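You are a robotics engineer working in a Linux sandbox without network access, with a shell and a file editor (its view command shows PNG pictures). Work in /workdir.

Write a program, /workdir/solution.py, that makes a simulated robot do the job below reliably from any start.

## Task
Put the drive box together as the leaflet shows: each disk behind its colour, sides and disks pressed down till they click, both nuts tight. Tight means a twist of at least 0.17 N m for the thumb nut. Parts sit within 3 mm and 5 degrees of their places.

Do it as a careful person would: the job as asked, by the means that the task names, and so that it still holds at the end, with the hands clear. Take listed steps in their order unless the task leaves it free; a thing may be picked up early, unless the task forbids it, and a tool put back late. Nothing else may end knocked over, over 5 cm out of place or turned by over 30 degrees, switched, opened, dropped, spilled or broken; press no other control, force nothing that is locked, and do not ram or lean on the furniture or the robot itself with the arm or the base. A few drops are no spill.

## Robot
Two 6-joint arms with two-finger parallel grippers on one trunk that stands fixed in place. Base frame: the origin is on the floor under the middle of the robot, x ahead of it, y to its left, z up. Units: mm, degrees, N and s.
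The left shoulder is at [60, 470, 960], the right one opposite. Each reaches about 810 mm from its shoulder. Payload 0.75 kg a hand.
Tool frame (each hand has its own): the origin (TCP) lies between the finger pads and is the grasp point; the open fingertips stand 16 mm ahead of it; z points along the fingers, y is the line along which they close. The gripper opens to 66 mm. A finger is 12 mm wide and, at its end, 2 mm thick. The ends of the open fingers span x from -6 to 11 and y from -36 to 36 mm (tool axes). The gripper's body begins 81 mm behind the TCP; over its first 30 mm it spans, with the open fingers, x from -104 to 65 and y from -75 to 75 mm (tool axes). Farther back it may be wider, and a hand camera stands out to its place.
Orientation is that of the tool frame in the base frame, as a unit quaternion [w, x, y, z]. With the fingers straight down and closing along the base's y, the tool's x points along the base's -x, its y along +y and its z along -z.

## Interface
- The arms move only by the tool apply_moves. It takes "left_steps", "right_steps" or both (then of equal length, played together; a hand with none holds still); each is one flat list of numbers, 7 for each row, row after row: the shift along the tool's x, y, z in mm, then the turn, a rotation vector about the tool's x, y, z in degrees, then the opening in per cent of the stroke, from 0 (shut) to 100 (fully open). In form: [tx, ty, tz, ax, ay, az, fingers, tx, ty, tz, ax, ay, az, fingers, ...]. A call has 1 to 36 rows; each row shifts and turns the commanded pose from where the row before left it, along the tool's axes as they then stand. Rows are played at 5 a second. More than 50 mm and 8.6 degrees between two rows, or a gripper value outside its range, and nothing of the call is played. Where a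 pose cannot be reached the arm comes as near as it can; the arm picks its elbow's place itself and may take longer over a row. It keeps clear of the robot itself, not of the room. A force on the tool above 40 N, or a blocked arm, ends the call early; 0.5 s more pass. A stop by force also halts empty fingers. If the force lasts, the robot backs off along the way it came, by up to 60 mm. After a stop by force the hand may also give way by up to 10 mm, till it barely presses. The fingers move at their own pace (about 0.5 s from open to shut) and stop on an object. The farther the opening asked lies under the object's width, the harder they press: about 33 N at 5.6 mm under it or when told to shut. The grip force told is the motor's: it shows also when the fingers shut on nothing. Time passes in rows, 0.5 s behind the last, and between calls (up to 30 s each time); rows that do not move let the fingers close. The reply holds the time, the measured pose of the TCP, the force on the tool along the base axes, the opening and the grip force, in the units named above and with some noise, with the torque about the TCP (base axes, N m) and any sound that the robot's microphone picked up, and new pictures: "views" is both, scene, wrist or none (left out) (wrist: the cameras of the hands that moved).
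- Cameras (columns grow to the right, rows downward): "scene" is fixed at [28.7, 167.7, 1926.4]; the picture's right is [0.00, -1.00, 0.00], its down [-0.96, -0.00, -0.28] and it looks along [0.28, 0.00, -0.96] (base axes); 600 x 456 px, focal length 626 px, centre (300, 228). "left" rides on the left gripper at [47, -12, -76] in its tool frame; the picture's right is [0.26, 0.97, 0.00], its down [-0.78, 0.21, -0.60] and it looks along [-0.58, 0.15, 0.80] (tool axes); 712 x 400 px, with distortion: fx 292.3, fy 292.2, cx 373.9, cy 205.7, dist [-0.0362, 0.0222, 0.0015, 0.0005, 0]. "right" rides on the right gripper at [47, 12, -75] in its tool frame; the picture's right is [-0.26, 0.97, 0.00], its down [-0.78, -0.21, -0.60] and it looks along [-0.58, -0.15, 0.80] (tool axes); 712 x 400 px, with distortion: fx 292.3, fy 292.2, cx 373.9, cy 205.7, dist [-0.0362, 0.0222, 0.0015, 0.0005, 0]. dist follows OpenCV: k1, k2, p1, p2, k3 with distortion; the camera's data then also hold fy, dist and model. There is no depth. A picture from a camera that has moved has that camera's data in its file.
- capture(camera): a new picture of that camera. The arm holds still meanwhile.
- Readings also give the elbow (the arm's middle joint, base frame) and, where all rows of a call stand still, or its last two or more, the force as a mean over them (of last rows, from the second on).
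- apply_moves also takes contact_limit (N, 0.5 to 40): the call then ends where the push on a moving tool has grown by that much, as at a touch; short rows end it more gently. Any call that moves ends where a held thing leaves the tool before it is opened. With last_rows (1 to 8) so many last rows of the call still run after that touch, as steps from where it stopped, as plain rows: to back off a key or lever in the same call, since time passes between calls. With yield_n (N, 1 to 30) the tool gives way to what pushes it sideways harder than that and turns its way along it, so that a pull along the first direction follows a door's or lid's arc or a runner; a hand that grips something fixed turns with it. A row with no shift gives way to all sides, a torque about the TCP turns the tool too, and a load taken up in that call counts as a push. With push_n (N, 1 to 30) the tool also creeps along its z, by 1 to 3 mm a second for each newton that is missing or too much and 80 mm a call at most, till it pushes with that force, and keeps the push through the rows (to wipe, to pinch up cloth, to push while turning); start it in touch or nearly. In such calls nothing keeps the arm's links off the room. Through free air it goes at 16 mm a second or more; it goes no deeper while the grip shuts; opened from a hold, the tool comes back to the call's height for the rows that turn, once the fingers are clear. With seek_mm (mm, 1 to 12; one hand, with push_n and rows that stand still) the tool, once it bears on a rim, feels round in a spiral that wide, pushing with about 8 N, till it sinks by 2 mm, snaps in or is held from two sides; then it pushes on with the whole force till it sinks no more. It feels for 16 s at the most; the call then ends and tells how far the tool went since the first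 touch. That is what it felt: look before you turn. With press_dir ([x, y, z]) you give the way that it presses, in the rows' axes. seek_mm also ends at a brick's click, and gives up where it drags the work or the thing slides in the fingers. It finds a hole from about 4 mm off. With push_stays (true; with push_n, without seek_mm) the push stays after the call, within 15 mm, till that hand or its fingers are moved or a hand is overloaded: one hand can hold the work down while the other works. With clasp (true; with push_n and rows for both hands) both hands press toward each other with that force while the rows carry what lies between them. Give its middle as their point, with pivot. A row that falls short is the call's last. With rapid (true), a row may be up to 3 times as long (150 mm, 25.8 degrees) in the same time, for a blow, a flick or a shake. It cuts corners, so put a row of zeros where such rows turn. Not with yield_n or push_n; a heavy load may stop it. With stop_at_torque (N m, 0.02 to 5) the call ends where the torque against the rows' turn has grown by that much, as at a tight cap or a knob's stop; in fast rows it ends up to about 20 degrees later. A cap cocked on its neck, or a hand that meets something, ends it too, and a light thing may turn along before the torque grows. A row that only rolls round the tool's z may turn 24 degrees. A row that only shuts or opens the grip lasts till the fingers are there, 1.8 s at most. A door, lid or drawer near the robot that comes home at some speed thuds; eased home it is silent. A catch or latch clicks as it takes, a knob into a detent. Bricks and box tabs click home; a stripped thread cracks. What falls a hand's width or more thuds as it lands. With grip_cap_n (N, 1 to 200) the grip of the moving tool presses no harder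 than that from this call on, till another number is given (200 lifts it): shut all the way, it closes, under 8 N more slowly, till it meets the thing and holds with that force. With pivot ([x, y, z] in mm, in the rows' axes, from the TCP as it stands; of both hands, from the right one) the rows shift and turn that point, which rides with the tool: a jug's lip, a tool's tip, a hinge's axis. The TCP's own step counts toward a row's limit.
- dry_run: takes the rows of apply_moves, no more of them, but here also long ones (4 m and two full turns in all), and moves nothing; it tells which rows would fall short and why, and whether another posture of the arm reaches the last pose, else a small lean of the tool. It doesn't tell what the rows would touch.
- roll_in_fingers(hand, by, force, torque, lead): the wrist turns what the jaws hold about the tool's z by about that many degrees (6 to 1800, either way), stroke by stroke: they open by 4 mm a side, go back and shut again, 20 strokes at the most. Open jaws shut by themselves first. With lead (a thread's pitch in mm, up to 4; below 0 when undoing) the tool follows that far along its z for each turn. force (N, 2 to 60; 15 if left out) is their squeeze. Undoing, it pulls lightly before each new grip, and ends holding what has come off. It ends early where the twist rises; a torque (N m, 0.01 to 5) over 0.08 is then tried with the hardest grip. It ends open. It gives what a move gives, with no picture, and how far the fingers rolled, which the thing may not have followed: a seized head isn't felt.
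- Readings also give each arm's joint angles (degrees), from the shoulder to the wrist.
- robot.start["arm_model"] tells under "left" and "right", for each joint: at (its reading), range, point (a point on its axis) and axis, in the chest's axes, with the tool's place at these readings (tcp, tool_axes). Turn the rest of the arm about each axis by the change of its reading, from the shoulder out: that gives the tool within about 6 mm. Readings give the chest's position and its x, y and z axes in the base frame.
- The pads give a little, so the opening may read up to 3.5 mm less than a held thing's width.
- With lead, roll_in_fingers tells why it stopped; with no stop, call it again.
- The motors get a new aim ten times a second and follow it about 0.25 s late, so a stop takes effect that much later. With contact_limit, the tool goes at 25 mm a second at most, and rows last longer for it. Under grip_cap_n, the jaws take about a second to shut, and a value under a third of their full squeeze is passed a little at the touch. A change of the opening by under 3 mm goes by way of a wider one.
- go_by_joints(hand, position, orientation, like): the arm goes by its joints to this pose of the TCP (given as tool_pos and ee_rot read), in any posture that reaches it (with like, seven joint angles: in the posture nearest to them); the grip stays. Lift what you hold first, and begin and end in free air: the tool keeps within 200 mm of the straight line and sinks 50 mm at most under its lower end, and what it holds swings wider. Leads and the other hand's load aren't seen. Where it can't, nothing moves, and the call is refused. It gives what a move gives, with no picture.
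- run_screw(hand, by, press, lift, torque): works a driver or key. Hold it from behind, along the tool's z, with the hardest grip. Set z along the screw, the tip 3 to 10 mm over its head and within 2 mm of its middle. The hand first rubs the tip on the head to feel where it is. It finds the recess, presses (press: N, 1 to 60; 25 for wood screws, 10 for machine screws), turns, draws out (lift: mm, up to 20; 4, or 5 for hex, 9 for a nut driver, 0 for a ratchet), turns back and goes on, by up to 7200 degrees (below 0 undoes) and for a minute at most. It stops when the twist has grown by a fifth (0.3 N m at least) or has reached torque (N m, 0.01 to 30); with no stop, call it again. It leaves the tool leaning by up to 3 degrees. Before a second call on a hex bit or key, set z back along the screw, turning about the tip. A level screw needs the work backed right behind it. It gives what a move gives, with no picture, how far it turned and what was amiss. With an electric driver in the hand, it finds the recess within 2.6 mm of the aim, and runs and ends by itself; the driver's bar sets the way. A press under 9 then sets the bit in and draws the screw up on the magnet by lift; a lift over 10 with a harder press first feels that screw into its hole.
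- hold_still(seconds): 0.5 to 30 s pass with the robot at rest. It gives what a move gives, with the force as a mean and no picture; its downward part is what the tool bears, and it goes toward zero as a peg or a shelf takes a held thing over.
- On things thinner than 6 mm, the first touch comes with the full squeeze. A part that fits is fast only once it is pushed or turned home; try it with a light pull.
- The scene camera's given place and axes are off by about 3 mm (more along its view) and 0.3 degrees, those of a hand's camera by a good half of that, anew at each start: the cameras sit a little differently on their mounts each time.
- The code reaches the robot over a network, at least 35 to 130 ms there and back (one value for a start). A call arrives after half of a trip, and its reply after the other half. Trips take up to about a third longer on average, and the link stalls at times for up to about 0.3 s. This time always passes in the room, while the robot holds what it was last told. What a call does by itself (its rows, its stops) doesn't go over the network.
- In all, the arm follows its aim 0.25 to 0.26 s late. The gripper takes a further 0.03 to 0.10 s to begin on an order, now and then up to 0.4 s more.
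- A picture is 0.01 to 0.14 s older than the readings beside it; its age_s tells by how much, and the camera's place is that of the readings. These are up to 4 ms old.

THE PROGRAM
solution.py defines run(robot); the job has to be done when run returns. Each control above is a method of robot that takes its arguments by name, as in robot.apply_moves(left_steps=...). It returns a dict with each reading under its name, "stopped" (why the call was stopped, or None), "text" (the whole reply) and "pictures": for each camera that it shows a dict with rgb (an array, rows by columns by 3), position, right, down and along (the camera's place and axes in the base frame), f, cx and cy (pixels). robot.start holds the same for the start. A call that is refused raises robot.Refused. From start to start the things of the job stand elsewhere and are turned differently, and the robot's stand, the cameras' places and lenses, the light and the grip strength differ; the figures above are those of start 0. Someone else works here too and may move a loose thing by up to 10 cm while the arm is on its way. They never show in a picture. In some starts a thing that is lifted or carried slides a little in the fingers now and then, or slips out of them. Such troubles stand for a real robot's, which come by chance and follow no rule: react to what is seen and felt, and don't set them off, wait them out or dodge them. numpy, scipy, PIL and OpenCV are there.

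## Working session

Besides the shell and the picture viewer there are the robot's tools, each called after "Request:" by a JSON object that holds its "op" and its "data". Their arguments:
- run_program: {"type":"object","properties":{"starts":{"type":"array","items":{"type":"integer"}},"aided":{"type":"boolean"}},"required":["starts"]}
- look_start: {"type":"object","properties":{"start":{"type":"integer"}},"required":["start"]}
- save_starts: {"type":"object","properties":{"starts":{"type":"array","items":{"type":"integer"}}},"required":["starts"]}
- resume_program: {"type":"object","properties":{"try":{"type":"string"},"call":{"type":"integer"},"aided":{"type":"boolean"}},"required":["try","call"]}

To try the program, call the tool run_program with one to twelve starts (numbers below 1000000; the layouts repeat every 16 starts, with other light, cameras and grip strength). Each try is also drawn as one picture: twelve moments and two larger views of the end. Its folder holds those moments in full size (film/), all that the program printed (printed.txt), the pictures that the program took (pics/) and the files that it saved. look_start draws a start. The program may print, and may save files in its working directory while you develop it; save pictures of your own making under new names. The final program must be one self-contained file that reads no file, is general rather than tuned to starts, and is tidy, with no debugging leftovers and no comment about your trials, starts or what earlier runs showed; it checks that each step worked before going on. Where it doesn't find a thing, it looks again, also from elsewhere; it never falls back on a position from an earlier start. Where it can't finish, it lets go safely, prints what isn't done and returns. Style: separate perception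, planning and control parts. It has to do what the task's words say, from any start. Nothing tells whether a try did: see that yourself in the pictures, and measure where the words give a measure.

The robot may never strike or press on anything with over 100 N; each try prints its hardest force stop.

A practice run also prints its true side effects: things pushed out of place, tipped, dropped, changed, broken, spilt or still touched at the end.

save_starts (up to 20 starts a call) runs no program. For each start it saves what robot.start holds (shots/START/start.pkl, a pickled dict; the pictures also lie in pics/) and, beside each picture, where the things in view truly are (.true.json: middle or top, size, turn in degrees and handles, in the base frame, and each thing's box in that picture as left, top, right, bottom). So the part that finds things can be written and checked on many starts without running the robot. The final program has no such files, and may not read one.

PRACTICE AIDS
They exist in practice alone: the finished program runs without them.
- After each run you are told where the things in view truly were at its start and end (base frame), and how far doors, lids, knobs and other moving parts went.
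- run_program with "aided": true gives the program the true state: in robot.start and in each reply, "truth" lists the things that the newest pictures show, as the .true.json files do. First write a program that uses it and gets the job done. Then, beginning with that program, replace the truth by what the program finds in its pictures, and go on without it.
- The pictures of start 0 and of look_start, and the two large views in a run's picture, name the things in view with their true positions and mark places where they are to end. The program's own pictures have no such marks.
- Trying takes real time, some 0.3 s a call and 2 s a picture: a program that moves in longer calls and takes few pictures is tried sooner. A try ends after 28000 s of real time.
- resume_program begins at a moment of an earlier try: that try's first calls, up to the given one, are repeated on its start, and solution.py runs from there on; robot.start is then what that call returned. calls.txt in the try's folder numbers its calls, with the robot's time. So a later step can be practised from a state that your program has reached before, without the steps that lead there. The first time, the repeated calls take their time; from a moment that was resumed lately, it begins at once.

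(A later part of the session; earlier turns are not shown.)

```bash
cd /workdir; cat src/d_world.py
```

```text
# =====================================================================================================
# Perception, part 2: calibrating the arms and keeping track of the parts
# =====================================================================================================

SURVEYED = 170.0  # how far from its target a close look reaches


def fuse(state, covariance, predict, fit, noise):
    """Kalman update of `state` by a fit; `predict` maps a state to the fitted frame."""
    soften = np.linalg.inv(np.eye(6) + fit.information @ noise)
    information, pull = soften @ fit.information, soften @ fit.pull
    guess = state
    for _ in range(3):
        miss, slope = linearise(predict, guess, fit.frame)
        gain = covariance @ slope.T @ np.linalg.inv(np.eye(6) + information @ slope @ covariance @ slope.T)
        better = state + gain @ (pull - information @ (miss + slope @ (state - guess)))
        settled, guess = np.abs(better - guess).max() < 0.2, better
        if settled:
            break
    covariance = covariance - gain @ information @ slope @ covariance
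    return guess, (covariance + covariance.T) / 2


def linearise(predict, state, frame):
    """The step from `frame` to the predicted frame, and how it changes with the state."""
    back = inv(frame)
    miss = to_step(back @ predict(state))
    return miss, np.array([to_step(back @ predict(state + nudge)) - miss for nudge in 0.01 * np.eye(len(state))]).T * 100


def seen_as(frame, covariance):
    """Turns the covariance of a camera's pose into that of a frame which it sees."""
    carry = step_map(inv(frame))
    return carry @ covariance @ carry.T


class Calibration:
    """The board's place, and for each arm the errors of its foot, its joint readings and its camera's mount."""
    FIRST = {'left': 4, 'right': 22}
    ARM_DOUBT = [3, 3, 3, 0.4, 0.4, 0.4, 0.8, 0.8, 1, 2.5, 2.5, 4.5, 2, 2, 2, 0.2, 0.2, 0.2]
    ARM_DRIFT = [0.05, 0.05, 0.05, 0, 0, 0, 0.003, 0.005, 0.005, 0.02, 0.02, 0.02, 0.02, 0.02, 0.02, 0, 0, 0]

    def __init__(self):
        self.state = np.r_[0, 0, USUAL_BOARD_HEIGHT, 0, np.zeros(36)]
        self.covariance = np.diag(np.r_[np.zeros(4), self.ARM_DOUBT, self.ARM_DOUBT] ** 2)

    def set_board(self, frame):
        self.state[:4] = *frame[:3, 3], heading(frame)
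        self.covariance[:4], self.covariance[:, :4] = 0, 0
        self.covariance[:4, :4] = np.diag([8.0, 8.0, 8.0, 1.0]) ** 2

    def doubt_board(self, mm):
        """Allows for the board having slid by about that much."""
        self.covariance[:4, :4] += np.diag([mm, mm, 0, mm / 3]) ** 2

    def drift(self, side):
        index = self.FIRST[side] + np.arange(18)
        self.covariance[index, index] += np.square(self.ARM_DRIFT)
        self.doubt_board(0.1)

    def _errors(self, side, state):
        return (self.state if state is None else state)[self.FIRST[side]:][:18].reshape(3, 6)

    def board(self, state=None):
        x, y, z, yaw = (self.state if state is None else state)[:4]
        return pose((x, y, z), rot(z=yaw))

    def shoulder(self, side, state=None):
        return inv(self.board(state)) @ pose(SHOULDER[side]) @ from_step(self._errors(side, state)[0])

    def mount(self, side, state=None):
        return CAMERA_MOUNT[side] @ from_step(self._errors(side, state)[2])

    def tool(self, side, joints, state=None):
        """Where the tool truly is, in the board frame, at these joint readings."""
        return self.shoulder(side, state) @ arm_chain(joints + self._errors(side, state)[1])[2]

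    def bodies(self, side, joints, width):
        shoulder = self.shoulder(side)
        return [(shape, shoulder @ place) for shape, place in arm_bodies(joints + self._errors(side, None)[1], width)]

    def joints(self, side, tool):
        """The joint readings at which the tool truly has this pose."""
        return arm_joints(inv(self.shoulder(side)) @ tool) - self._errors(side, None)[1]

    def expect(self, predict):
        frame = predict(self.state)
        slope = linearise(predict, self.state, frame)[1]
        return frame, slope @ self.covariance @ slope.T

    def update(self, predict, fit, noise):
        self.state, self.covariance = fuse(self.state, self.covariance, predict, fit, noise)


class Sight:
    """A picture together with the pose of the board in its camera."""

    def __init__(self, camera, view, frame, score):
        self.camera, self.view, self.frame, self.score = camera, view, frame, score


def plan_view(view, frame, xs, ys, z):
    """Tones of a grid of points on a level plane, which of them the picture shows, and the points in the camera."""
    points = apply(frame, np.stack(np.broadcast_arrays(xs[:, None], ys[None, :], z), axis=-1))
    pixels = view.pixels(points).clip(-1e4, 1e4)
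    return tones(view.colours(pixels)), view.shows(pixels) & (points[..., 2] > 20), points


def rectangle_kernel(half_x, half_y, yaw, cell, border):
    """+1 inside a turned rectangle and -1 on a border round it."""
    reach = int(np.hypot(half_x + border, half_y + border) / cell)
    x, y = np.mgrid[-reach:reach + 1, -reach:reach + 1] * cell
    cos, sin = np.cos(np.radians(yaw)), np.sin(np.radians(yaw))
    outside = np.maximum(np.abs(cos * x + sin * y) - half_x, np.abs(cos * y - sin * x) - half_y)
    return np.where(outside < 0, 1, np.where(outside < border, -1, 0)).astype(np.float32)


def guess_board(view):
    """The board's pose in the base frame, from the blue rectangle that it makes on the pale table."""
    cell = 8.0
    xs, ys = np.arange(0, 1000, cell), np.arange(-900, 900, cell)
    tone, shown, _ = plan_view(view, inv(view.read), xs, ys, USUAL_BOARD_HEIGHT)
    unlike = np.median(tone[shown & (tone[..., 0] > np.percentile(tone[shown][:, 0], 75))], axis=0) - tone
    blue = np.clip(unlike[..., 1:].sum(-1) / 0.2 - 1, 0, 1)
    pale = np.clip(2 - unlike[..., 0] / 0.25, 0, 1) * (1 - blue)
    evidence = ((blue - 0.5 * pale) * shown).astype(np.float32)
    yaws = np.arange(-60, 61, 2.0)
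    scores = np.array([cv2.filter2D(evidence, -1, rectangle_kernel(np.ptp(BOARD_XS) / 2, BOARD_HALF_Y, yaw, cell, 24),
                                    borderType=cv2.BORDER_CONSTANT) for yaw in yaws])
    k, i, j = np.unravel_index(scores.argmax(), scores.shape)
    return pose((xs[i], ys[j], USUAL_BOARD_HEIGHT), rot(z=yaws[k])) @ shift(-np.mean(BOARD_XS))


def edge_field(tone):
    """The direction of edges as doubled angles, so that their sign is lost; about 1 long at a clear edge."""
    along_x, along_y = np.gradient(np.atleast_3d(cv2.GaussianBlur(tone, (0, 0), 1.0)), axis=(0, 1))
    energy = (along_x ** 2 + along_y ** 2).sum(-1) + 0.03 ** 2
    return (along_x ** 2 - along_y ** 2).sum(-1) / energy, (2 * along_x * along_y).sum(-1) / energy


def footprint(corners, cell):
    """A picture, centred on the origin, of the outline that these corners have from above."""
    reach = int(np.abs(corners[:, :2]).max() / cell) + 5
    rim = cv2.convexHull(np.rint(16 * (corners[:, 1::-1] / cell + reach)).astype(np.int32))
    return cv2.fillConvexPoly(np.zeros((2 * reach + 1,) * 2, np.uint8), rim, 255, cv2.LINE_AA, 4).astype(np.float32) / 255


def likely_places(sight, shape, floor, known):
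    """(score, pose) of the spots where a picture seems to show a shape that lies on a floor of this height."""
    cell = 2.5
    xs, ys = np.arange(-330, 270, cell), np.arange(-520, 620, cell)
    corners = shape.solids[0].corners
    tone, shown, points = plan_view(sight.view, sight.frame, xs, ys, floor + corners[:, 2].max())
    depth, expected = cast(sight.view, known, sight.view.pixels(points[shown]))
    bare = depth > points[shown][:, 2] - 12
    if bare.sum() < 100:
        return []
    light = np.nanmedian((tone[shown] - expected)[bare], axis=0)
    shown[shown] = bare
    unlike = np.linalg.norm((tone - light - tones(PAINT[shape.solids[0].paint][0])) * (1, 2, 2), axis=-1)
    maps = [(each * shown).astype(np.float32) for each in (*edge_field(tone), np.exp(-(unlike / 0.6) ** 2))]
    yaws = np.arange(0, 180, 3) if np.ptp(corners, axis=0).max() > 30 else [0]
    scores = []
    for yaw in yaws:
        inside = footprint(corners @ rot(z=yaw).T, cell)
        rim = np.array(edge_field(0.1 * inside[..., None]))
        kernels = [*rim / np.hypot(*rim).sum(), 0.5 * inside / inside.sum()]
        scores.append(sum(cv2.filter2D(each, -1, kernel, borderType=cv2.BORDER_CONSTANT)
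                          for each, kernel in zip(maps, kernels)))
    best, turns = np.max(scores, axis=0), np.argmax(scores, axis=0)
    peaks = np.argwhere((best == cv2.dilate(best, np.ones((15, 15), np.uint8))) & (best > 0.6))
    return [(float(best[i, j]), shift(xs[i], ys[j], floor) @ turn(z=yaws[turns[i, j]])) for i, j in peaks]


def relief(sight, *neighbours):
    """Points of the board frame on the edges that a picture shows, by where they lie in pictures from close by."""
    def tone(view):
        return tones(view.smooth) * np.float32([1, 2.5, 2.5])

    def patches(picture, pixels):
        patch = cv2.remap(picture, pixels.astype(np.float32), None, cv2.INTER_LINEAR)
        patch -= patch.mean(0)
        return patch / np.sqrt(np.einsum('ijk,ijk->j', patch, patch) + 0.03 ** 2)[:, None]

    edges = cv2.Canny(np.clip(80 * tone(sight.view) + (-220, 128, 128), 0, 255).astype(np.uint8), 20, 40)
    pixels = np.argwhere((edges > 0) & (sight.view.usable > 0))[:30000, ::-1]
    pixels = pixels + 1.7 * np.array(list(itertools.product((0, -1, 1), repeat=2)))[:, None]
    rays, own = sight.view.rays(pixels), patches(tone(sight.view), pixels)
    depths = 1 / np.linspace(1 / 110, 1 / 600, 270)
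    costs = np.zeros((len(depths), pixels.shape[1]))
    for other in neighbours:
        frame, picture = other.frame @ inv(sight.frame), tone(other.view)
        for cost, depth in zip(costs, depths):
            at = other.view.pixels(apply(frame, depth * rays))
            cost += np.where(other.view.shows(at[0]), ((patches(picture, at) - own) ** 2).sum(0).sum(1), 1)
    best, least = costs.argmin(0), costs.min(0)
    rival = np.where(np.abs(np.arange(len(depths))[:, None] - best) > 4, costs, np.inf).min(0)
    sure = (least < 0.25) & (rival > 1.5 * least + 0.04)
    return apply(inv(sight.frame), (rays[0] * depths[best, None])[sure])


def box_on_points(shape, points):
    """The pose at which the faces, and above all the edges, of a shape's bounding box meet most of these points."""
    rng, half = np.random.default_rng(0), (shape.high - shape.low) / 2
    points = rng.permutation(points[np.unique(points // 3, axis=0, return_index=True)[1]])[:500]
    turns = Rotation.from_quat(rng.normal(size=(3000, 4))).as_matrix()
    places = rng.choice(points, 3000) + (turns @ (half * rng.uniform(-1, 1, (3000, 3)))[..., None])[..., 0]
    for scale in 0.4 * 0.88 ** np.arange(28):
        outside = np.sort(np.abs((points - places[:, None]) @ turns) - half) / (2 + 15 * scale)
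        nearness = 1 / (1 + outside[..., 1:] ** 2)
        scores = (nearness[..., 1] * (1 + nearness[..., 0])).mean(1) - 0.001 * places[:, 2]
        best = np.tile(np.argsort(-scores)[:50], 10)
        steps = scale * rng.normal(size=(500, 6)) * (np.arange(500) >= 50)[:, None] * (rng.random((500, 6)) < 0.4)
        places = places[best] + (turns[best] @ (half.mean() * steps[:, :3, None]))[..., 0]
        turns = turns[best] @ Rotation.from_rotvec(steps[:, 3:]).as_matrix()
    return pose(places[0], turns[0])


def on_edges(points, shape, place, width=2.0):
    """About how many of the points lie on the edges of a shape that has this pose."""
    return np.exp(-0.5 * (shape.tree.query(apply(inv(place), points))[0] / width) ** 2).sum()


def drawn_to(points, shape, place, doubt):
    """A pose near this one at which the shape's edges run through most of the points."""
    rng, points = np.random.default_rng(0), points[::1 + len(points) // 200]
    best = np.zeros((4, 6))
    for scale in 1.5 * 0.75 ** np.arange(8):
        steps = np.vstack([best, np.repeat(best, 15, axis=0) + scale * rng.multivariate_normal(np.zeros(6), doubt, 60)])
        counts = np.array([on_edges(points, shape, place @ from_step(step), 1 + scale) for step in steps])
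        best = steps[np.argsort(-counts)[:4]]
    return place @ from_step(best[0])


def ways_to_lie(part, box):
    """The poses that a part may have if its bounding box has about this pose, each with the doubt about it."""
    middle = pose(-part.shape.middle)
    if part.kind != 'nut':
        return [(box @ middle @ flip, seen_as(middle, spread(3, 2.5))) for flip in part.shape.flips]
    lies = [turn(z=yaw) @ turn(y=lean) @ middle
            for yaw, lean in [(0, 0), (0, 180), *itertools.product(range(0, 360, 30), (NUT_LEAN, 90))]]
    return [(grounded(part.shape, pose(box[:3, 3]) @ lie), seen_as(lie, spread((2, 2, 0.3), (0.5, 0.5, 8))))
            for lie in lies]


def name_colours(sight, points):
    """Which of the disks' colours a picture shows at each of four points of the board frame; None if unclear."""
    pixels = sight.view.pixels(apply(sight.frame, points))
    if not sight.view.shows(pixels).all():
        return None
    seen = tones(sight.view.colours(pixels[None])[0])[:, 1:]
    known = {colour: tones(np.mean(PAINT[colour], axis=0))[1:] for colour in DISK_COLOURS}

    def likeness(order):
        return np.corrcoef(*[(each - each.mean(0)).ravel() for each in (seen, np.array([known[c] for c in order]))])[0, 1]

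    best = max(itertools.permutations(DISK_COLOURS), key=likeness)
    return best if likeness(best) > 0.9 else None


class World:
    """All that is known of the board, the parts and the hands."""
    GOOD_FIT, FAIR_FIT, POOR_FIT, GOOD_RATING, FEWEST_POINTS = 0.5, 0.42, 0.33, 0.62, 20

    def __init__(self):
        self.calibration = Calibration()
        self.board = Part('fixture', 'board', board_shape(), np.eye(4))
        self.base = Part('fixture', 'base', base_shape(), np.eye(4))
        self.parts = kit_list()
        self.joints, self.width = {}, {}

    def take_readings(self, reply):
        for side in SIDES:
            if side + '_tool_pos' in reply:
                angles = np.delete(reply[side + '_joint angles'], 2) * JOINT_SIGNS[side]
                place = np.array(reply[side + '_tool_pos']) - SHOULDER[side]
                read = pose(place, Rotation.from_quat(np.roll(reply[side + '_ee_rot'], -1)).as_matrix())
                self.joints[side] = arm_joints(between(read, pose(place, arm_chain(angles)[2][:3, :3]), 0.5))
                self.width[side] = reply[side + '_width']

    def tool(self, side):
        return self.calibration.tool(side, self.joints[side])

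    def bodies(self, side):
        return self.calibration.bodies(side, self.joints[side], self.width[side])

    def of_kind(self, kind):
        return [part for part in self.parts if part.kind == kind]

    def things(self, but=None):
        """Everything whose pose is known."""
        return [part for part in (self.board, self.base, *self.parts) if part.pose is not None and part is not but]

    def rack(self, part):
        return None if part.rack is None else self.board.pose @ part.rack

    def load(self, side):
        return next((part for part in self.parts if part.hand == side), None)

    def place(self, part):
        """A part's pose in the board frame."""
        return self.tool(part.hand) @ part.pose if part.hand else part.pose

    def _hiders(self, camera, frame, parts):
        """The given parts and the hands, save for the camera's own, as bodies in the camera's frame."""
        bodies = [(part.shape, self.place(part)) for part in parts]
        bodies += [body for side in SIDES if side != camera for body in self.bodies(side)]
        return [(shape, frame @ place) for shape, place in bodies]

    def _fit_landmarks(self, camera, view, frame, covariance):
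        landmarks = [(part.shape, part.pose) for part in self.things() if part.landmark]
        others = [part for part in self.things() if not part.landmark]
        return Fit(view, landmarks, frame, covariance, self._hiders(camera, frame, others))

    def overview(self, picture):
        """The scene camera's sight of the board."""
        view = View(picture)
        fit = self._fit_landmarks('scene', view, inv(view.read) @ self.calibration.board(), spread(10, (0.4, 0.4, 1.5)))
        return Sight('scene', view, fit.frame, fit.score)

    def find_board(self, picture):
        """Looks for the board all over the scene camera's picture. Tells whether it is there."""
        self.calibration.set_board(guess_board(View(picture)))
        sight = self.overview(picture)
        self.calibration.set_board(sight.view.read @ sight.frame)
        return sight.score > self.GOOD_FIT

    def see_fingers(self, side, picture):
        """Refines the camera's mount by where the fingertips stand in its picture."""
        def predict(state):
            return inv(self.calibration.mount(side, state))

        frame, covariance = self.calibration.expect(predict)
        fit = Fit(View(picture), fingers_at(self.width[side]), frame, covariance + spread(0.3, 0.05))
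        if fit.score > self.GOOD_FIT:
            self.calibration.update(predict, fit, spread(0.15, 0.3))

    def glance(self, side, picture):
        """A hand camera's sight of the board as the calibration has it."""
        view, tool = View(picture), inv(self.calibration.mount(side))
        view.blank([(shape, tool @ place) for shape, place in fingers_at(self.width[side])])
        return Sight(side, view, tool @ inv(self.tool(side)), 0.0)

    def see(self, side, picture):
        """Fits the landmarks to a hand camera's picture, and refines the calibration by it."""
        def predict(state):
            return inv(self.calibration.tool(side, self.joints[side], state) @ self.calibration.mount(side, state))

        view = self.glance(side, picture).view
        self.calibration.drift(side)
        frame, covariance = self.calibration.expect(predict)
        fit = self._fit_landmarks(side, view, frame, covariance + seen_as(frame, spread(0.4, 0.15)))
        if fit.score < self.GOOD_FIT or fit.count < 2 * self.FEWEST_POINTS:
            return Sight(side, view, frame, 0.0)
        self.calibration.update(predict, fit, seen_as(fit.frame, spread(0.2, 0.06)))
        return Sight(side, view, fit.frame, fit.score)

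    def read_disks(self, sight):
        """Gives the disks the colours that they show in their racks. Tells whether these are clear."""
        disks = self.of_kind('disk')
        colours = name_colours(sight, [apply(disk.pose, disk.top) for disk in disks])
        for disk, colour in zip(disks, colours or ()):
            disk.name, disk.shape = colour + ' disk', disk_shape(colour)
        return bool(colours)

    def read_swatches(self, sight):
        """Gives each disk the bay behind its colour on the front panel. Tells whether the colours are clear."""
        front, disks = self.of_kind('panel')[1], {disk.name: disk for disk in self.of_kind('disk')}
        colours = name_colours(sight, apply(front.pose, [(-1.6, y, SWATCH_Z) for y in BAYS]))
        if colours:
            front.shape = panel_shape(1, 'white', colours)
            for number, (colour, bay) in enumerate(zip(colours, BAYS), self.parts.index(front) + 1):
                self.parts[number] = disks[colour + ' disk']
                self.parts[number].seat = disk_seat(bay)
        return bool(colours)

    def guesses(self, part, sight):
        """(likeness, pose) of the places at which a picture seems to show a loose part, the likeliest first."""
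        known = self._hiders(sight.camera, sight.frame, self.things(but=part))
        if part.kind == 'lid':
            places = likely_places(sight, part.shape, TABLE_Z / 4, known)
        else:
            places = [(likeness, place) for floor in (0, TABLE_Z)
                      for likeness, place in likely_places(sight, part.shape, floor, known)
                      if floor == ground_height(place)]
        twins = [other for other in self.things(but=part) if other.kind == part.kind]
        return sorted((place for place in places if all(gap(place[1], twin.pose)[0] > 20 for twin in twins)),
                      key=lambda place: -place[0])

    def spot(self, part, sight):
        """Looks for a loose part all over a hand camera's picture. Tells whether it is there."""
        doubt = spread((3, 3, 0.5), 0.5) if part.kind == 'nut' else spread((6, 6, 4), (3, 6, 2))
        rated = []
        for likeness, place in self.guesses(part, sight)[:4]:
            for yaw in (0, 180) if part.kind == 'backplane' else (0,):
                part.put(place @ turn(z=yaw), doubt)
                score = self.measure(part, sight)
                rated += [(likeness + score, part.pose, part.doubt)] * (score > 0.6)
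        part.put(*max(rated, key=lambda each: each[0], default=(0, None, doubt))[1:])
        return bool(rated)

    def match(self, part, place, doubt, sights):
        """Fits a part to several pictures, beginning at this pose. Tells how well it matches them all."""
        part.put(place, doubt, part.hand)
        for share in (0, 0.1):
            part.doubt = part.doubt + share * doubt
            fits = [self._fit_part(part, sight, self.POOR_FIT) for sight in sights]
        return sum(fit.score * fit.count for fit in fits) / (sum(fit.count for fit in fits) + self.FEWEST_POINTS)

    def flip(self, part, sight):
        """Takes a part to be the other way round if it then matches a picture much better. Tells whether it does."""
        place, doubt = part.pose, part.doubt
        scores = [self.match(part, place @ flip, seen_as(flip, doubt), [sight]) for flip in part.shape.flips]
        best = np.argmax(scores) if max(scores) > max(scores[0] + 0.12, self.GOOD_FIT) else 0
        part.put(place @ part.shape.flips[best], seen_as(part.shape.flips[best], doubt), part.hand)
        return best > 0

    def survey(self, part, groups, target):
        """Points near a target that groups of pictures show, and that lie on nothing known but maybe on this part."""
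        for other, (sight, *_) in itertools.product(self.things(but=part), groups):
            if other.kind != 'fixture' and not other.in_box and np.linalg.norm(other.pose[:3, 3] - target) < SURVEYED:
                other.doubt = other.doubt + spread(0.4, 1)
                self.measure(other, sight)
        points = np.vstack([relief(*group) for group in groups])
        points = points[(WORKPLACE.distances(points) < 0) & (np.hypot(*(points - target)[:, :2].T) < SURVEYED)]
        for other in self.things(but=part):
            points = points[other.shape.distances(apply(inv(self.place(other)), points)) > (8 if other.in_box else 3.5)]
        return points

    def rate(self, part, place, doubt, sights, points):
        """Fits a part to pictures, beginning at this pose. Tells how well it then agrees with them, with these points
        on it and with the things round it, and its pose."""
        score = self.match(part, place, doubt, sights)
        share = on_edges(points, part.shape, part.pose) / (len(points) + self.FEWEST_POINTS)
        sunk = sum(np.mean(other.shape.distances(apply(inv(other.pose) @ part.pose, part.shape.sparse)) < -2)
                   for other in self.things(but=part))
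        return score + share / 2 - 3 * sunk, part.pose

    def locate(self, part, groups, target, last):
        """Looks near a target for a part that may lie anyhow. Of poses that look alike it takes the one nearest to
        the last known. Tells whether the part is there."""
        def merit(rating):
            moved = apply(rating[1], part.shape.corners) - apply(last, part.shape.corners)
            return rating[0] - np.linalg.norm(moved, axis=1).mean() / 700

        points, sights, ratings = self.survey(part, groups, target), [group[0] for group in groups], []
        self.points = points #DBG
        while len(points) > self.FEWEST_POINTS and len(ratings) < 3:
            box = box_on_points(part.shape, points)
            on_box = (np.abs(apply(inv(box), points)) < part.shape.high - part.shape.middle + 8).all(1)
            own, points = points[on_box], points[~on_box]
            _, best = max((self.rate(part, drawn_to(own, part.shape, place, doubt), doubt / 2, sights, own)
                           for place, doubt in ways_to_lie(part, box)), key=lambda rating: rating[0])
            ratings.append(max((self.rate(part, best @ flip, spread(0.2, 0.2), sights, own)
                                for flip in part.shape.flips), key=merit))
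        score, place = max(ratings, key=lambda rating: rating[0], default=(0, None))
        part.put(place if score > self.GOOD_RATING else None, spread(1, 1))
        self.rated = [(*r, 0) for r in ratings] #DBG
        return part.pose is not None

    def measure(self, part, sight):
        """Refines a part's pose by a picture. Tells how well the part matched, from 0 to 1."""
        fit = self._fit_part(part, sight, self.FAIR_FIT if part.hand else self.GOOD_FIT)
        return fit.score if fit.count >= self.FEWEST_POINTS else 0.0

    def _fit_part(self, part, sight, least_score):
        if part.hand == sight.camera:
            carrier = inv(self.calibration.mount(part.hand))
        else:
            carrier = sight.frame @ (self.tool(part.hand) if part.hand else np.eye(4))
        frame = carrier @ part.pose
        hiders = self._hiders(sight.camera, sight.frame, self.things(but=part))
        noise = seen_as(frame, spread(0.1, 0.03))
        fit = Fit(sight.view, [(part.shape, np.eye(4))], frame, part.doubt + 4 * noise, hiders)
        if fit.count >= self.FEWEST_POINTS and fit.score > least_score:
            step, part.doubt = fuse(np.zeros(6), part.doubt, lambda step: frame @ from_step(step), fit, noise)
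            part.pose = part.pose @ from_step(step)
        return fit
```

```bash
cd /workdir; cat src/f_arm.py; cat src/b_kit.py
```

```text
# =====================================================================================================
# Control, part 1: moving a soft arm exactly
# =====================================================================================================

class Link:
    """Passes calls to the robot and its readings to the world, and counts the latches that are heard to take."""

    def __init__(self, robot, world):
        self.robot, self.world, self.clicks = robot, world, 0
        self.reply = robot.start
        world.take_readings(robot.start)

    def call(self, name, **arguments):
        self.reply = getattr(self.robot, name)(**arguments)
        self.world.take_readings(self.reply)
        heard = str(self.reply.get('heard'))
        self.clicks += heard.count('snap') - heard.count('pop')
        return self.reply

    def picture(self, camera):
        return self.call('capture', camera=camera)['pictures'][camera]


class Arm:
    """One arm. Its joints come to rest off their aim, by sag and friction; the aims allow for that."""
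    SAG = np.array([0, 0.16, 0.14, 0.55, 0.2, 0])
    FRICTION = np.array([0.11, 0.1, 0.22, 0.08, 0.14, 0.08])
    LOAD_FRICTION = np.array([0, 0.095, 0.03, 0.1, 0, 0])
    LEARNING = np.array([0.03, 0.12, 0.09, 0.05, 0.05, 0.03])
    STIFFNESS = np.array([2.0, 4.6, 4.0, 1.0, 1.0, 0.2])
    ROW_MM, ROW_DEGREES, CALL_ROWS = 48.0, 8.4, 36

    def __init__(self, link, side):
        self.link, self.world, self.side = link, link.world, side
        self.sense = np.ones(6, int)
        self.more_sag, self.more_friction = np.zeros(6), np.zeros(6)
        self.opening = STROKE
        self.aim = self.joints - self.lag(self.joints, 0)

    @property
    def joints(self):
        return self.world.joints[self.side]

    @property
    def tool(self):
        return self.world.tool(self.side)

    @property
    def width(self):
        return self.world.width[self.side]

    def joints_at(self, tool):
        return self.world.calibration.joints(self.side, tool)

    def lag(self, joints, sense):
        """How far the joints rest from their aim after moving up (sense 1), down (-1) or not at all (0)."""
        torques = gravity_torques(joints)
        friction = self.FRICTION + self.LOAD_FRICTION * np.abs(torques) + self.more_friction
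        return self.SAG * torques + self.more_sag - sense * friction

    def give(self, joints):
        """How far the aim has to lie beyond the joints for each newton that the fingertips push down with."""
        return -np.degrees(arm_levers(joints, FINGERTIP)[2]) / 1000 / self.STIFFNESS

    def learn(self):
        """Improves the model of the lag; to be called at rest after a move through free air."""
        surprise = (self.joints - self.aim - self.lag(self.joints, self.sense)).clip(-0.6, 0.6) * np.abs(self.sense)
        self.more_sag += self.LEARNING * surprise
        self.more_friction -= self.LEARNING * surprise * self.sense

    def anchor(self):
        """Tells the arm its aim outright. Rows only tell it by how much to move, so that errors add up."""
        tool = pose(SHOULDER[self.side]) @ arm_chain(self.aim)[2]
        with contextlib.suppress(self.link.robot.Refused):
            self.link.call('go_by_joints', hand=self.side, position=tool[:3, 3].tolist(),
                           orientation=np.roll(Rotation.from_matrix(tool[:3, :3]).as_quat(), 1).tolist(),
                           like=np.insert(self.aim * JOINT_SIGNS[self.side], 2, 0).tolist())

    def _steps(self, start, end):
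        step = to_step(inv(arm_chain(start)[2]) @ arm_chain(end)[2])
        if np.linalg.norm(step[:3]) < self.ROW_MM and np.linalg.norm(step[3:]) < self.ROW_DEGREES:
            return [step]
        return self._steps(start, (start + end) / 2) + self._steps((start + end) / 2, end)

    def play(self, aims, rest=0, **options):
        """Sends joint aims as rows, and then so many rows of rest."""
        steps = [step for start, end in zip([self.aim, *aims], aims) for step in self._steps(start, end)]
        rows = [[*step, 100 * self.opening / STROKE] for step in steps + [np.zeros(6)] * rest]
        for first in range(0, len(rows), self.CALL_ROWS):
            options[self.side + '_steps'] = np.ravel(rows[first:first + self.CALL_ROWS]).tolist()
            reply = self.link.call('apply_moves', **options)
            if reply['stopped'] or 'out of reach' in reply['text']:
                self.aim = self.joints - self.lag(self.joints, 0)
                raise Trouble(f'the {self.side} arm was stopped: {reply["stopped"] or "out of reach"}')
        if len(aims):
            self.aim = aims[-1]

    def follow(self, path, rest=0, slop=0.08, push=0.0, **options):
        """Takes the joints through the readings in `path`, one a row, pushing down with so many newtons.
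        Friction is made up for only in the joints that move by more than `slop` degrees."""
        aims, last_seen, self.sense = [], self.joints, np.zeros(6)
        for joints in path:
            moved = np.abs(joints - last_seen) > slop
            self.sense = np.where(moved, np.sign(joints - last_seen), self.sense)
            last_seen = np.where(moved, joints, last_seen)
            aims.append(joints - self.lag(joints, self.sense) + push * self.give(joints))
        self.play(aims, rest, **options)

    def swing(self, goal, rest=0):
        """Goes to these joint readings, evenly in all joints."""
        mm, degrees = gap(arm_chain(self.joints)[2], arm_chain(goal)[2])
        rows = int(max(mm / 28, degrees / 5.5, np.abs(goal - self.joints).max() / 7)) + 2
        self.follow(self.joints + np.outer(eased(rows), goal - self.joints), rest)

    def glide(self, goal, speed=60.0, rest=2):
        """Takes the tool to a pose along a straight line."""
        start = self.tool
        mm, degrees = gap(start, goal)
        rows = int(5 * max(mm, 3 * degrees) / speed) + 1
        self.follow([self.joints_at(between(start, goal, share)) for share in eased(rows)], rest)

    def miss(self, goal, point):
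        """Shift and turn, along the board's axes, that take a point of the tool to where it is at the goal."""
        tool = self.tool
        return np.r_[apply(goal, point) - apply(tool, point), rotvec(goal @ inv(tool))]

    def settle(self, goal, tolerance, point=PAD, tries=5):
        """Nudges the joints till the point is within the tolerance (three in mm, three in degrees) of its goal."""
        for _ in range(tries):
            miss = self.miss(goal, point) / tolerance
            if np.abs(miss).max() < 1:
                break
            axes = self.world.calibration.shoulder(self.side)[:3, :3]
            levers = np.kron(np.eye(2), axes) @ arm_levers(self.joints, point) / np.array(tolerance)[:, None]
            for used in ([0, 4], [0, 3, 4, 5], [0, 1, 3, 4, 5], [0, 1, 2, 3, 4, 5]):
                nudge = np.zeros(6)
                nudge[used] = np.linalg.lstsq(levers[:, used], miss, rcond=None)[0]
                if np.abs(miss - levers @ nudge).max() < 0.7:
                    break
            self.sense = np.sign(nudge) * (np.abs(levers * nudge).max(0) > 0.4)
            self.play([self.joints + nudge - self.lag(self.joints, self.sense)], rest=2)
            self.learn()

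    def push(self, tool, newtons):
        """Presses straight down on something that the tool touches at this pose."""
        joints = self.joints_at(tool)
        self.sense = np.array([0, 1, 0, 0, 0, 0])
        aim = joints - self.lag(joints, self.sense) + newtons * self.give(joints)
        self.play([self.aim + share * (aim - self.aim) for share in (0.4, 0.7, 1)], rest=2)

    def open(self, mm):
        self.opening = float(np.clip(mm, 0, STROKE))
        self.play([], rest=2)

    def shut_on(self, part, grip):
        """Shuts the fingers, and checks by their opening that they have the part."""
        self.open(0)
        if not grip.holds(self.width):
            self.open(grip.width + WIDE_GAP)
            raise Trouble(f'the fingers missed the {part.name}')

    def twist(self):
        """The torque (N m) about the vertical that the last joint bears against a clockwise turn."""
        axis = arm_chain(self.joints)[2][:3, 2]
        return float(np.dot(self.link.reply[self.side + '_moment'], axis) / axis[2])


def eased(rows):
    """Shares of a way, one a row, that begin and end gently."""
    speeds = np.minimum(np.minimum(np.arange(1, rows + 1), np.arange(rows, 0, -1)), 3.0)
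    return np.cumsum(speeds) / speeds.sum()


# =====================================================================================================
# The kit. The board frame has its origin on the job board, under the middle of the box's base
# =====================================================================================================

PAINT = {  # colours of faces that look up, and of the others
    'table': ((200, 200, 190), (200, 200, 190)), 'board': ((70, 110, 155), (90, 70, 50)),
    'base': ((90, 92, 98), (30, 40, 52)), 'black': ((22, 22, 24), (12, 12, 13)),
    'steel': ((200, 200, 200), (80, 100, 115)), 'holder': ((170, 170, 165), (100, 102, 102)),
    'circuit': ((55, 105, 65), (25, 55, 35)), 'cream': ((225, 220, 185), (110, 110, 85)),
    'grey': ((130, 135, 145), (72, 78, 88)), 'white': ((220, 220, 215), (130, 130, 125)),
    'aluminium': ((170, 175, 178), (120, 130, 138)), 'red': ((200, 70, 70), (130, 30, 30)),
    'yellow': ((240, 210, 60), (170, 140, 20)), 'green': ((70, 165, 85), (30, 105, 45)),
    'blue': ((65, 110, 210), (25, 60, 135)), 'purple': ((140, 100, 190), (60, 35, 100)),
    'teal': ((70, 180, 175), (20, 110, 110)), 'fan': ((55, 55, 58), (22, 22, 23)),
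    'mesh': ((45, 45, 45), (40, 40, 42)), 'lid': ((80, 82, 88), (35, 37, 40)),
    'handle': ((35, 35, 37), (18, 18, 19)), 'nut': ((190, 190, 188), np.full(3, np.nan)),
    'finger': ((20, 20, 20), (20, 20, 20)), 'shiny': (np.full(3, np.nan), np.full(3, np.nan))}

TABLE_Z = -12.0
USUAL_BOARD_HEIGHT = 752.0
BOARD_XS, BOARD_HALF_Y = (-173.8, 143.8), 339.0
BASE_TOP, RAIL_TOP, RAIL_X = 14.0, 22.0, 37.1
POST_Y, POST_TOP = 100.0, 124.5
PANEL_HEIGHT, DISK_HEIGHT, CARD_HEIGHT, LID_THICKNESS = 110.0, 106.0, 100.0, 3.0
LID_TOP = POST_TOP + LID_THICKNESS
NUT_RADIUS, NUT_COLLAR, NUT_HEIGHT = 12.0, 5.0, 16.0
NUT_LEAN = 34  # its tilt when it rests on its collar and its rim
CARD_RACK = 16
THREAD_PITCH = 0.8
DISK_COLOURS = ('red', 'yellow', 'green', 'blue')
BAYS = (54.0, 28.0, 2.0, -24.0)
DISK_RACKS = (-160.0, -202.0, -244.0, -286.0)
SWATCH_Z = 92.0
RIBS = ((90, 81.5), (74.5, 59.3), (48.7, 33.3), (22.7, 7.3), (-3.3, -18.7), (-29.3, -46.5), (-49.5, -68), (-84, -90))


def trough(x, y, outer, inner, zs, paint):
    """Four walls round a slot; `outer` and `inner` are half widths along x and y."""
    if outer[0] > outer[1]:
        return [wall for s in (-1, 1) for wall in (
            block(around(x, outer[0]), (y + s * inner[1], y + s * outer[1]), zs, paint),
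            block((x + s * inner[0], x + s * outer[0]), around(y, inner[1]), zs, paint))]
    return [wall for s in (-1, 1) for wall in (
        block((x + s * inner[0], x + s * outer[0]), around(y, outer[1]), zs, paint),
        block(around(x, inner[0]), (y + s * inner[1], y + s * outer[1]), zs, paint))]


GROUND = [block(1000, 1500, (-40, TABLE_Z), 'table', traced=False),
          block(BOARD_XS, BOARD_HALF_Y, (TABLE_Z, 0), 'board')]
WORKPLACE = Shape([prism(((-260, TABLE_Z), (160, TABLE_Z), (240, 200), (-260, 200)), 500, 'table')])


def ground_height(place):
    x, y, _ = place[:3, 3]
    return 0 if BOARD_XS[0] < x < BOARD_XS[1] and abs(y) < BOARD_HALF_Y else TABLE_Z


def grounded(shape, place):
    """This pose, raised or lowered till the shape just touches the ground."""
    return shift(z=ground_height(place) - apply(place, shape.corners)[:, 2].min()) @ place


def board_shape():
    racks = [(80, y, 7.85, 21.75) for y in DISK_RACKS]
    racks += [(-40, y, half, CARD_RACK) for y, half in ((-166, 4.1), (-226, 6.1), (-286, 10.6))]
    solids = [wall for x, y, half, height in racks
              for wall in trough(x, y, (38.1, half), (35.6, half - 2.5), (0, height), 'holder')]
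    solids += [block(around(-5, 93.6), ys, (0, 31.9), 'holder') for ys in ((146.3, 160), (195.4, 208.9))]
    solids += [block(around(-120, 22), around(y, 5), (0, 8), 'holder') for y in (-30, 30)]
    solids += [drum(x, y, 2, (0, height), 'steel', 4, traced=False)
               for x, y, height in ((-140, -45, 12), (-100, 45, 12), (-130, -175, 7), (-130, -245, 7))]
    return Shape(GROUND + solids)


def base_shape():
    solids = [block(51.15, 111.4, (0, BASE_TOP), 'base')]
    for s in (-1, 1):
        solids += trough(s * RAIL_X, 0, (4.9, 93.4), (1.8, 91.4), (BASE_TOP, 21.8), 'black')
        solids += [drum(0, s * POST_Y, 4, (BASE_TOP, POST_TOP), 'steel'),
                   drum(0, s * POST_Y, 2.4, (POST_TOP, 136.5), 'steel')]
    return Shape(solids)


def backplane_shape():
    solids = [block(28, 58, (0, 2), 'circuit'), block((-7, 19), (-55, -45), (2, 7.8), 'cream')]
    for y in BAYS:
        solids += trough(-4, y - 8, (22.9, 4), (21.3, 2.2), (2, 8.3), 'black')
    return Shape(solids)


def panel_shape(inward, paint, swatches=()):
    section = ((-1.5, 0), (1.5, 0), (1.5, 106.5), (-0.1, PANEL_HEIGHT - 0.2), (-1.5, PANEL_HEIGHT - 0.2))
    solids = [prism([(inward * x, z) for x, z in section], 90, paint)]
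    for left, right in RIBS:
        profile = ((left, 10), (right, 10), (left, 106.5), (right, 106.5), (left - 1.66, 110), (right + 1.66, 110))
        solids.append(Solid([(inward * x, y, z) for x in (1.4, 5.65) for y, z in profile], paint))
    solids += [block((-1.6, 0), around(y, 8), around(SWATCH_Z, 8), colour) for y, colour in zip(BAYS, swatches)]
    return Shape(solids)


def disk_shape(colour):
    return Shape([block(35, 4.8, (6, 92.1), 'aluminium'), block(35, 4.85, (92.1, DISK_HEIGHT), colour)])


def controller_shape():
    plugs = [block((s * 7.7, s * 24), (-9.1, -1), (87.3, CARD_HEIGHT), 'shiny') for s in (-1, 1)]
    return Shape([block(35, 1, (0, CARD_HEIGHT), 'purple'), *plugs])


def filter_shape():
    return Shape([block(34.85, 3.1, (0, CARD_HEIGHT), 'teal'), block(28, 3.15, (7.5, 92.3), 'mesh')])


def fan_shape():
    return Shape([block(34.85, 7.5, (0, CARD_HEIGHT), 'fan')])


def lid_shape():
    holes = [drum(0, y, 3, (1, LID_THICKNESS + 0.05), 'shiny') for y in (-POST_Y, POST_Y)]
    return Shape([block(41.8, 110, (0, LID_THICKNESS), 'lid'), block(7.5, 39, (LID_THICKNESS, 20.4), 'handle'), *holes])


def nut_shape():
    return Shape([drum(0, 0, NUT_RADIUS, (NUT_COLLAR, NUT_HEIGHT), 'nut', sides=24),
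                  drum(0, 0, 4.7, (0, NUT_COLLAR), 'shiny'), drum(0, 0, 2.8, (6, NUT_HEIGHT + 0.05), 'black', sides=16)])


class Part:
    """A thing of the job. `rack` is its pose at the start (None if it lies about loose), `seat` its pose in the
    box, and `rim` the height over its seat at which it first meets the box."""

    def __init__(self, kind, name, shape, rack, seat=None, rim=0):
        self.kind, self.name, self.shape, self.rack, self.seat, self.rim = kind, name, shape, rack, seat, rim
        self.latches, self.slotted = kind in ('panel', 'disk'), kind in ('disk', 'card')
        self.pose, self.doubt, self.hand = rack, spread(0.5, 0.5), None
        self.landmark, self.fallen, self.last_seen = rack is not None, False, rack

    def put(self, place, doubt, hand=None):
        """The pose is in the board frame or, while a hand holds the part, in that tool's frame."""
        self.pose, self.doubt, self.hand, self.landmark = place, doubt, hand, False
        if place is not None and not hand:
            self.last_seen = place

    @property
    def in_box(self):
        loose = self.pose is None or self.seat is None or self.hand
        return not loose and gap(self.pose, self.seat)[0] < 25

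    @property
    def askew(self):
        middle = pose(self.shape.middle)
        mm, degrees = gap(self.pose @ middle, self.seat @ middle)
        return mm > 2.5 or degrees > 3

    @property
    def top(self):
        """The point at which it can be pressed down."""
        tops = {'panel': (self.shape.middle[0], 15, PANEL_HEIGHT), 'backplane': (0, 7, 2)}
        return np.array(tops.get(self.kind, (0, 0, self.shape.high[2])))


def kit_list():
    """The parts in the leaflet's order. The disks get their colours and seats once these have been seen."""
    across = turn(z=90)
    return [
        Part('backplane', 'backplane', backplane_shape(), shift(-120, 0, 8.3), shift(0, 8, BASE_TOP), 5),
        Part('panel', 'rear panel', panel_shape(-1, 'grey'), shift(-5, 155.05) @ across, shift(RAIL_X, 0, BASE_TOP), 8),
        Part('panel', 'front panel', panel_shape(1, 'white', ['shiny'] * 4), shift(-5, 199.95) @ across,
             shift(-RAIL_X, 0, BASE_TOP), 8),
        *[Part('disk', 'disk', disk_shape('shiny'), shift(80, rack), disk_seat(bay), 101)
          for rack, bay in zip(DISK_RACKS, BAYS)],
        Part('card', 'controller', controller_shape(), shift(-40, -165.7) @ turn(x=3), shift(0, -48, RAIL_TOP), 102),
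        Part('card', 'filter', filter_shape(), shift(-40, -226), shift(0, 78, RAIL_TOP), 102),
        Part('card', 'fan', fan_shape(), shift(-40, -286), shift(0, -76, RAIL_TOP), 102),
        Part('lid', 'lid', lid_shape(), None, shift(0, 0, POST_TOP), 13),
        *[Part('nut', name, nut_shape(), None, shift(0, y, LID_TOP), 10)
          for name, y in (('left nut', POST_Y), ('right nut', -POST_Y))]]


def disk_seat(bay):
    return shift(0, bay, BASE_TOP + 2.8)


# =====================================================================================================
# The robot: kinematics of an arm and the shape of a hand
# =====================================================================================================

SIDES = ('left', 'right')
OTHER = {'left': 'right', 'right': 'left'}
SHOULDER = {'left': np.array([60, 470, 960.0]), 'right': np.array([60, -470, 960.0])}
JOINT_SIGNS = {'left': np.array([-1, 1, 1, -1, 1, -1]), 'right': np.ones(6)}
CAMERA_MOUNT = {'left': from_step([47.4, -12.2, -76.45, -31.2, -23.97, 72.41]),
                'right': from_step([47.4, 12.2, -76.45, -25.7, -33.33, 100.8])}
UPPER_ARM, FOREARM, HAND_LENGTH = np.array([59.55, 0, 300]), 300.0, 199.7
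FLANGE = rot(y=90)
STROKE = 66.0


def aimed(place, yaw=0.0, pitch=0.0, roll=0.0):
    """Tool pose with the fingers down, then swung ahead by `pitch` and turned left by `yaw`."""
    return pose(place, rot(z=yaw) @ rot(y=180 - pitch) @ rot(z=roll))


def arm_chain(joints):
    """A point on each joint's axis, the axes, and the tool's pose, all as seen from the shoulder."""
    upper = rot(z=joints[0]) @ rot(y=joints[1])
    fore = upper @ rot(y=joints[2] - 90) @ rot(x=joints[3])
    hand = fore @ rot(y=joints[4]) @ rot(x=joints[5]) @ FLANGE
    elbow = upper @ UPPER_ARM
    wrist = elbow + FOREARM * fore[:, 0]
    points = np.array([np.zeros(3), np.zeros(3), elbow, wrist, wrist, wrist])
    axes = np.array([(0, 0, 1), upper[:, 1], upper[:, 1], fore[:, 0], fore[:, 1], hand[:, 2]])
    return points, axes, pose(wrist + HAND_LENGTH * hand[:, 2], hand)


def arm_joints(tool):
    """Joint angles for a tool pose that is given from the shoulder. Beyond its reach the arm is straight."""
    wrist = tool[:3, 3] - HAND_LENGTH * tool[:3, 2]
    far, upper = np.linalg.norm(wrist), np.linalg.norm(UPPER_ARM)
    at_shoulder, at_wrist = np.degrees(np.arccos(np.clip(
        [(upper ** 2 + far ** 2 - FOREARM ** 2) / (2 * upper * far),
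         (FOREARM ** 2 + far ** 2 - upper ** 2) / (2 * FOREARM * far)], -1, 1)))
    waist, rise = np.degrees([np.arctan2(wrist[1], wrist[0]), np.arcsin(wrist[2] / far)])
    shoulder = 90 - rise - at_shoulder - np.degrees(np.arctan2(UPPER_ARM[0], UPPER_ARM[2]))
    elbow = 90 - rise + at_wrist - shoulder
    rest = (rot(z=waist) @ rot(y=shoulder + elbow - 90)).T @ tool[:3, :3] @ FLANGE.T
    hand = np.arctan2(rest[1, 0], -rest[2, 0]), np.arccos(np.clip(rest[0, 0], -1, 1)), np.arctan2(*rest[0, 1:])
    return np.r_[waist, shoulder, elbow, np.degrees(hand)]


def arm_levers(joints, point=(0, 0, 0)):
    """Shift (mm) and turn (degrees) of a point in the tool's frame for a degree of each joint, along the base axes."""
    points, axes, tool = arm_chain(joints)
    return np.vstack([np.radians(np.cross(axes, apply(tool, point) - points)).T, axes.T])


def gravity_torques(joints):
    points, axes, tool = arm_chain(joints)
    centres = np.array([0.65 * points[2], points[2] + 180 * axes[3], apply(tool, (-12, 0, 90 - HAND_LENGTH))])
    weights = np.outer([0.8, 0.7, 0.8], (0, 0, -9.81e-3))
    first_link = (0, 0, 1, 2, 2, 2)
    return np.array([np.cross(centres[k:] - point, weights[k:]).sum(0) @ axis
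                     for point, axis, k in zip(points, axes, first_link)])


def finger_shape(outward):
    """A finger, with the inner face of its tip at y = 0."""
    tip = [(x, y, 16) for x in (-1.5, 8.3) for y in (-0.16, 2.0)]
    waist = [(15.7, 17.5, -20), (15.0, 3.3, -20), (-14.2, 3.35, -20), (-9.0, 17.5, -20)]
    root = [(28.5, 5.5, -48), (28.5, 28, -48), (20.5, 5.5, -62), (20.5, 35, -62), (-28, 6, -56), (-28, 30, -56),
            (-24, 6, -76), (-24, 38, -76)]
    mirror = np.array([1, outward, 1])
    return Shape([Solid(np.array(tip + waist) * mirror, 'finger'),
                  Solid(np.array(waist + root) * mirror, 'finger', traced=False)])


FINGERS = {outward: finger_shape(outward) for outward in (-1, 1)}
HAND = Shape([block((-27, 23), 75, (-103, -77), 'finger'), block((-33, 30), 32, (-222, -100), 'finger'),
              prism(((22, -85), (22, -92), (53, -95), (66, -83), (54, -70), (44, -70)), 26, 'finger'),
              prism(((-30, -114), (-30, -134), (-73, -138), (-113, -119), (-103, -96)), 23, 'finger')])
DECK = Shape([block((0, 170), 350, (740, 870), 'finger')])  # the top of the trunk, in the base frame
FOREARM_SHAPE = Shape([block((0, FOREARM), 32, 28, 'finger')])


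def fingers_at(width):
    """Both fingers as (shape, pose in the tool's frame)."""
    return [(shape, shift(y=outward * width / 2)) for outward, shape in FINGERS.items()]


def arm_bodies(joints, width):
    """Forearm, hand and fingers as (shape, pose from the shoulder)."""
    points, axes, tool = arm_chain(joints)
    forearm = pose(points[2], np.c_[axes[3], axes[4], np.cross(axes[3], axes[4])])
    return [(FOREARM_SHAPE, forearm), (HAND, tool)] + [(shape, tool @ place) for shape, place in fingers_at(width)]
```

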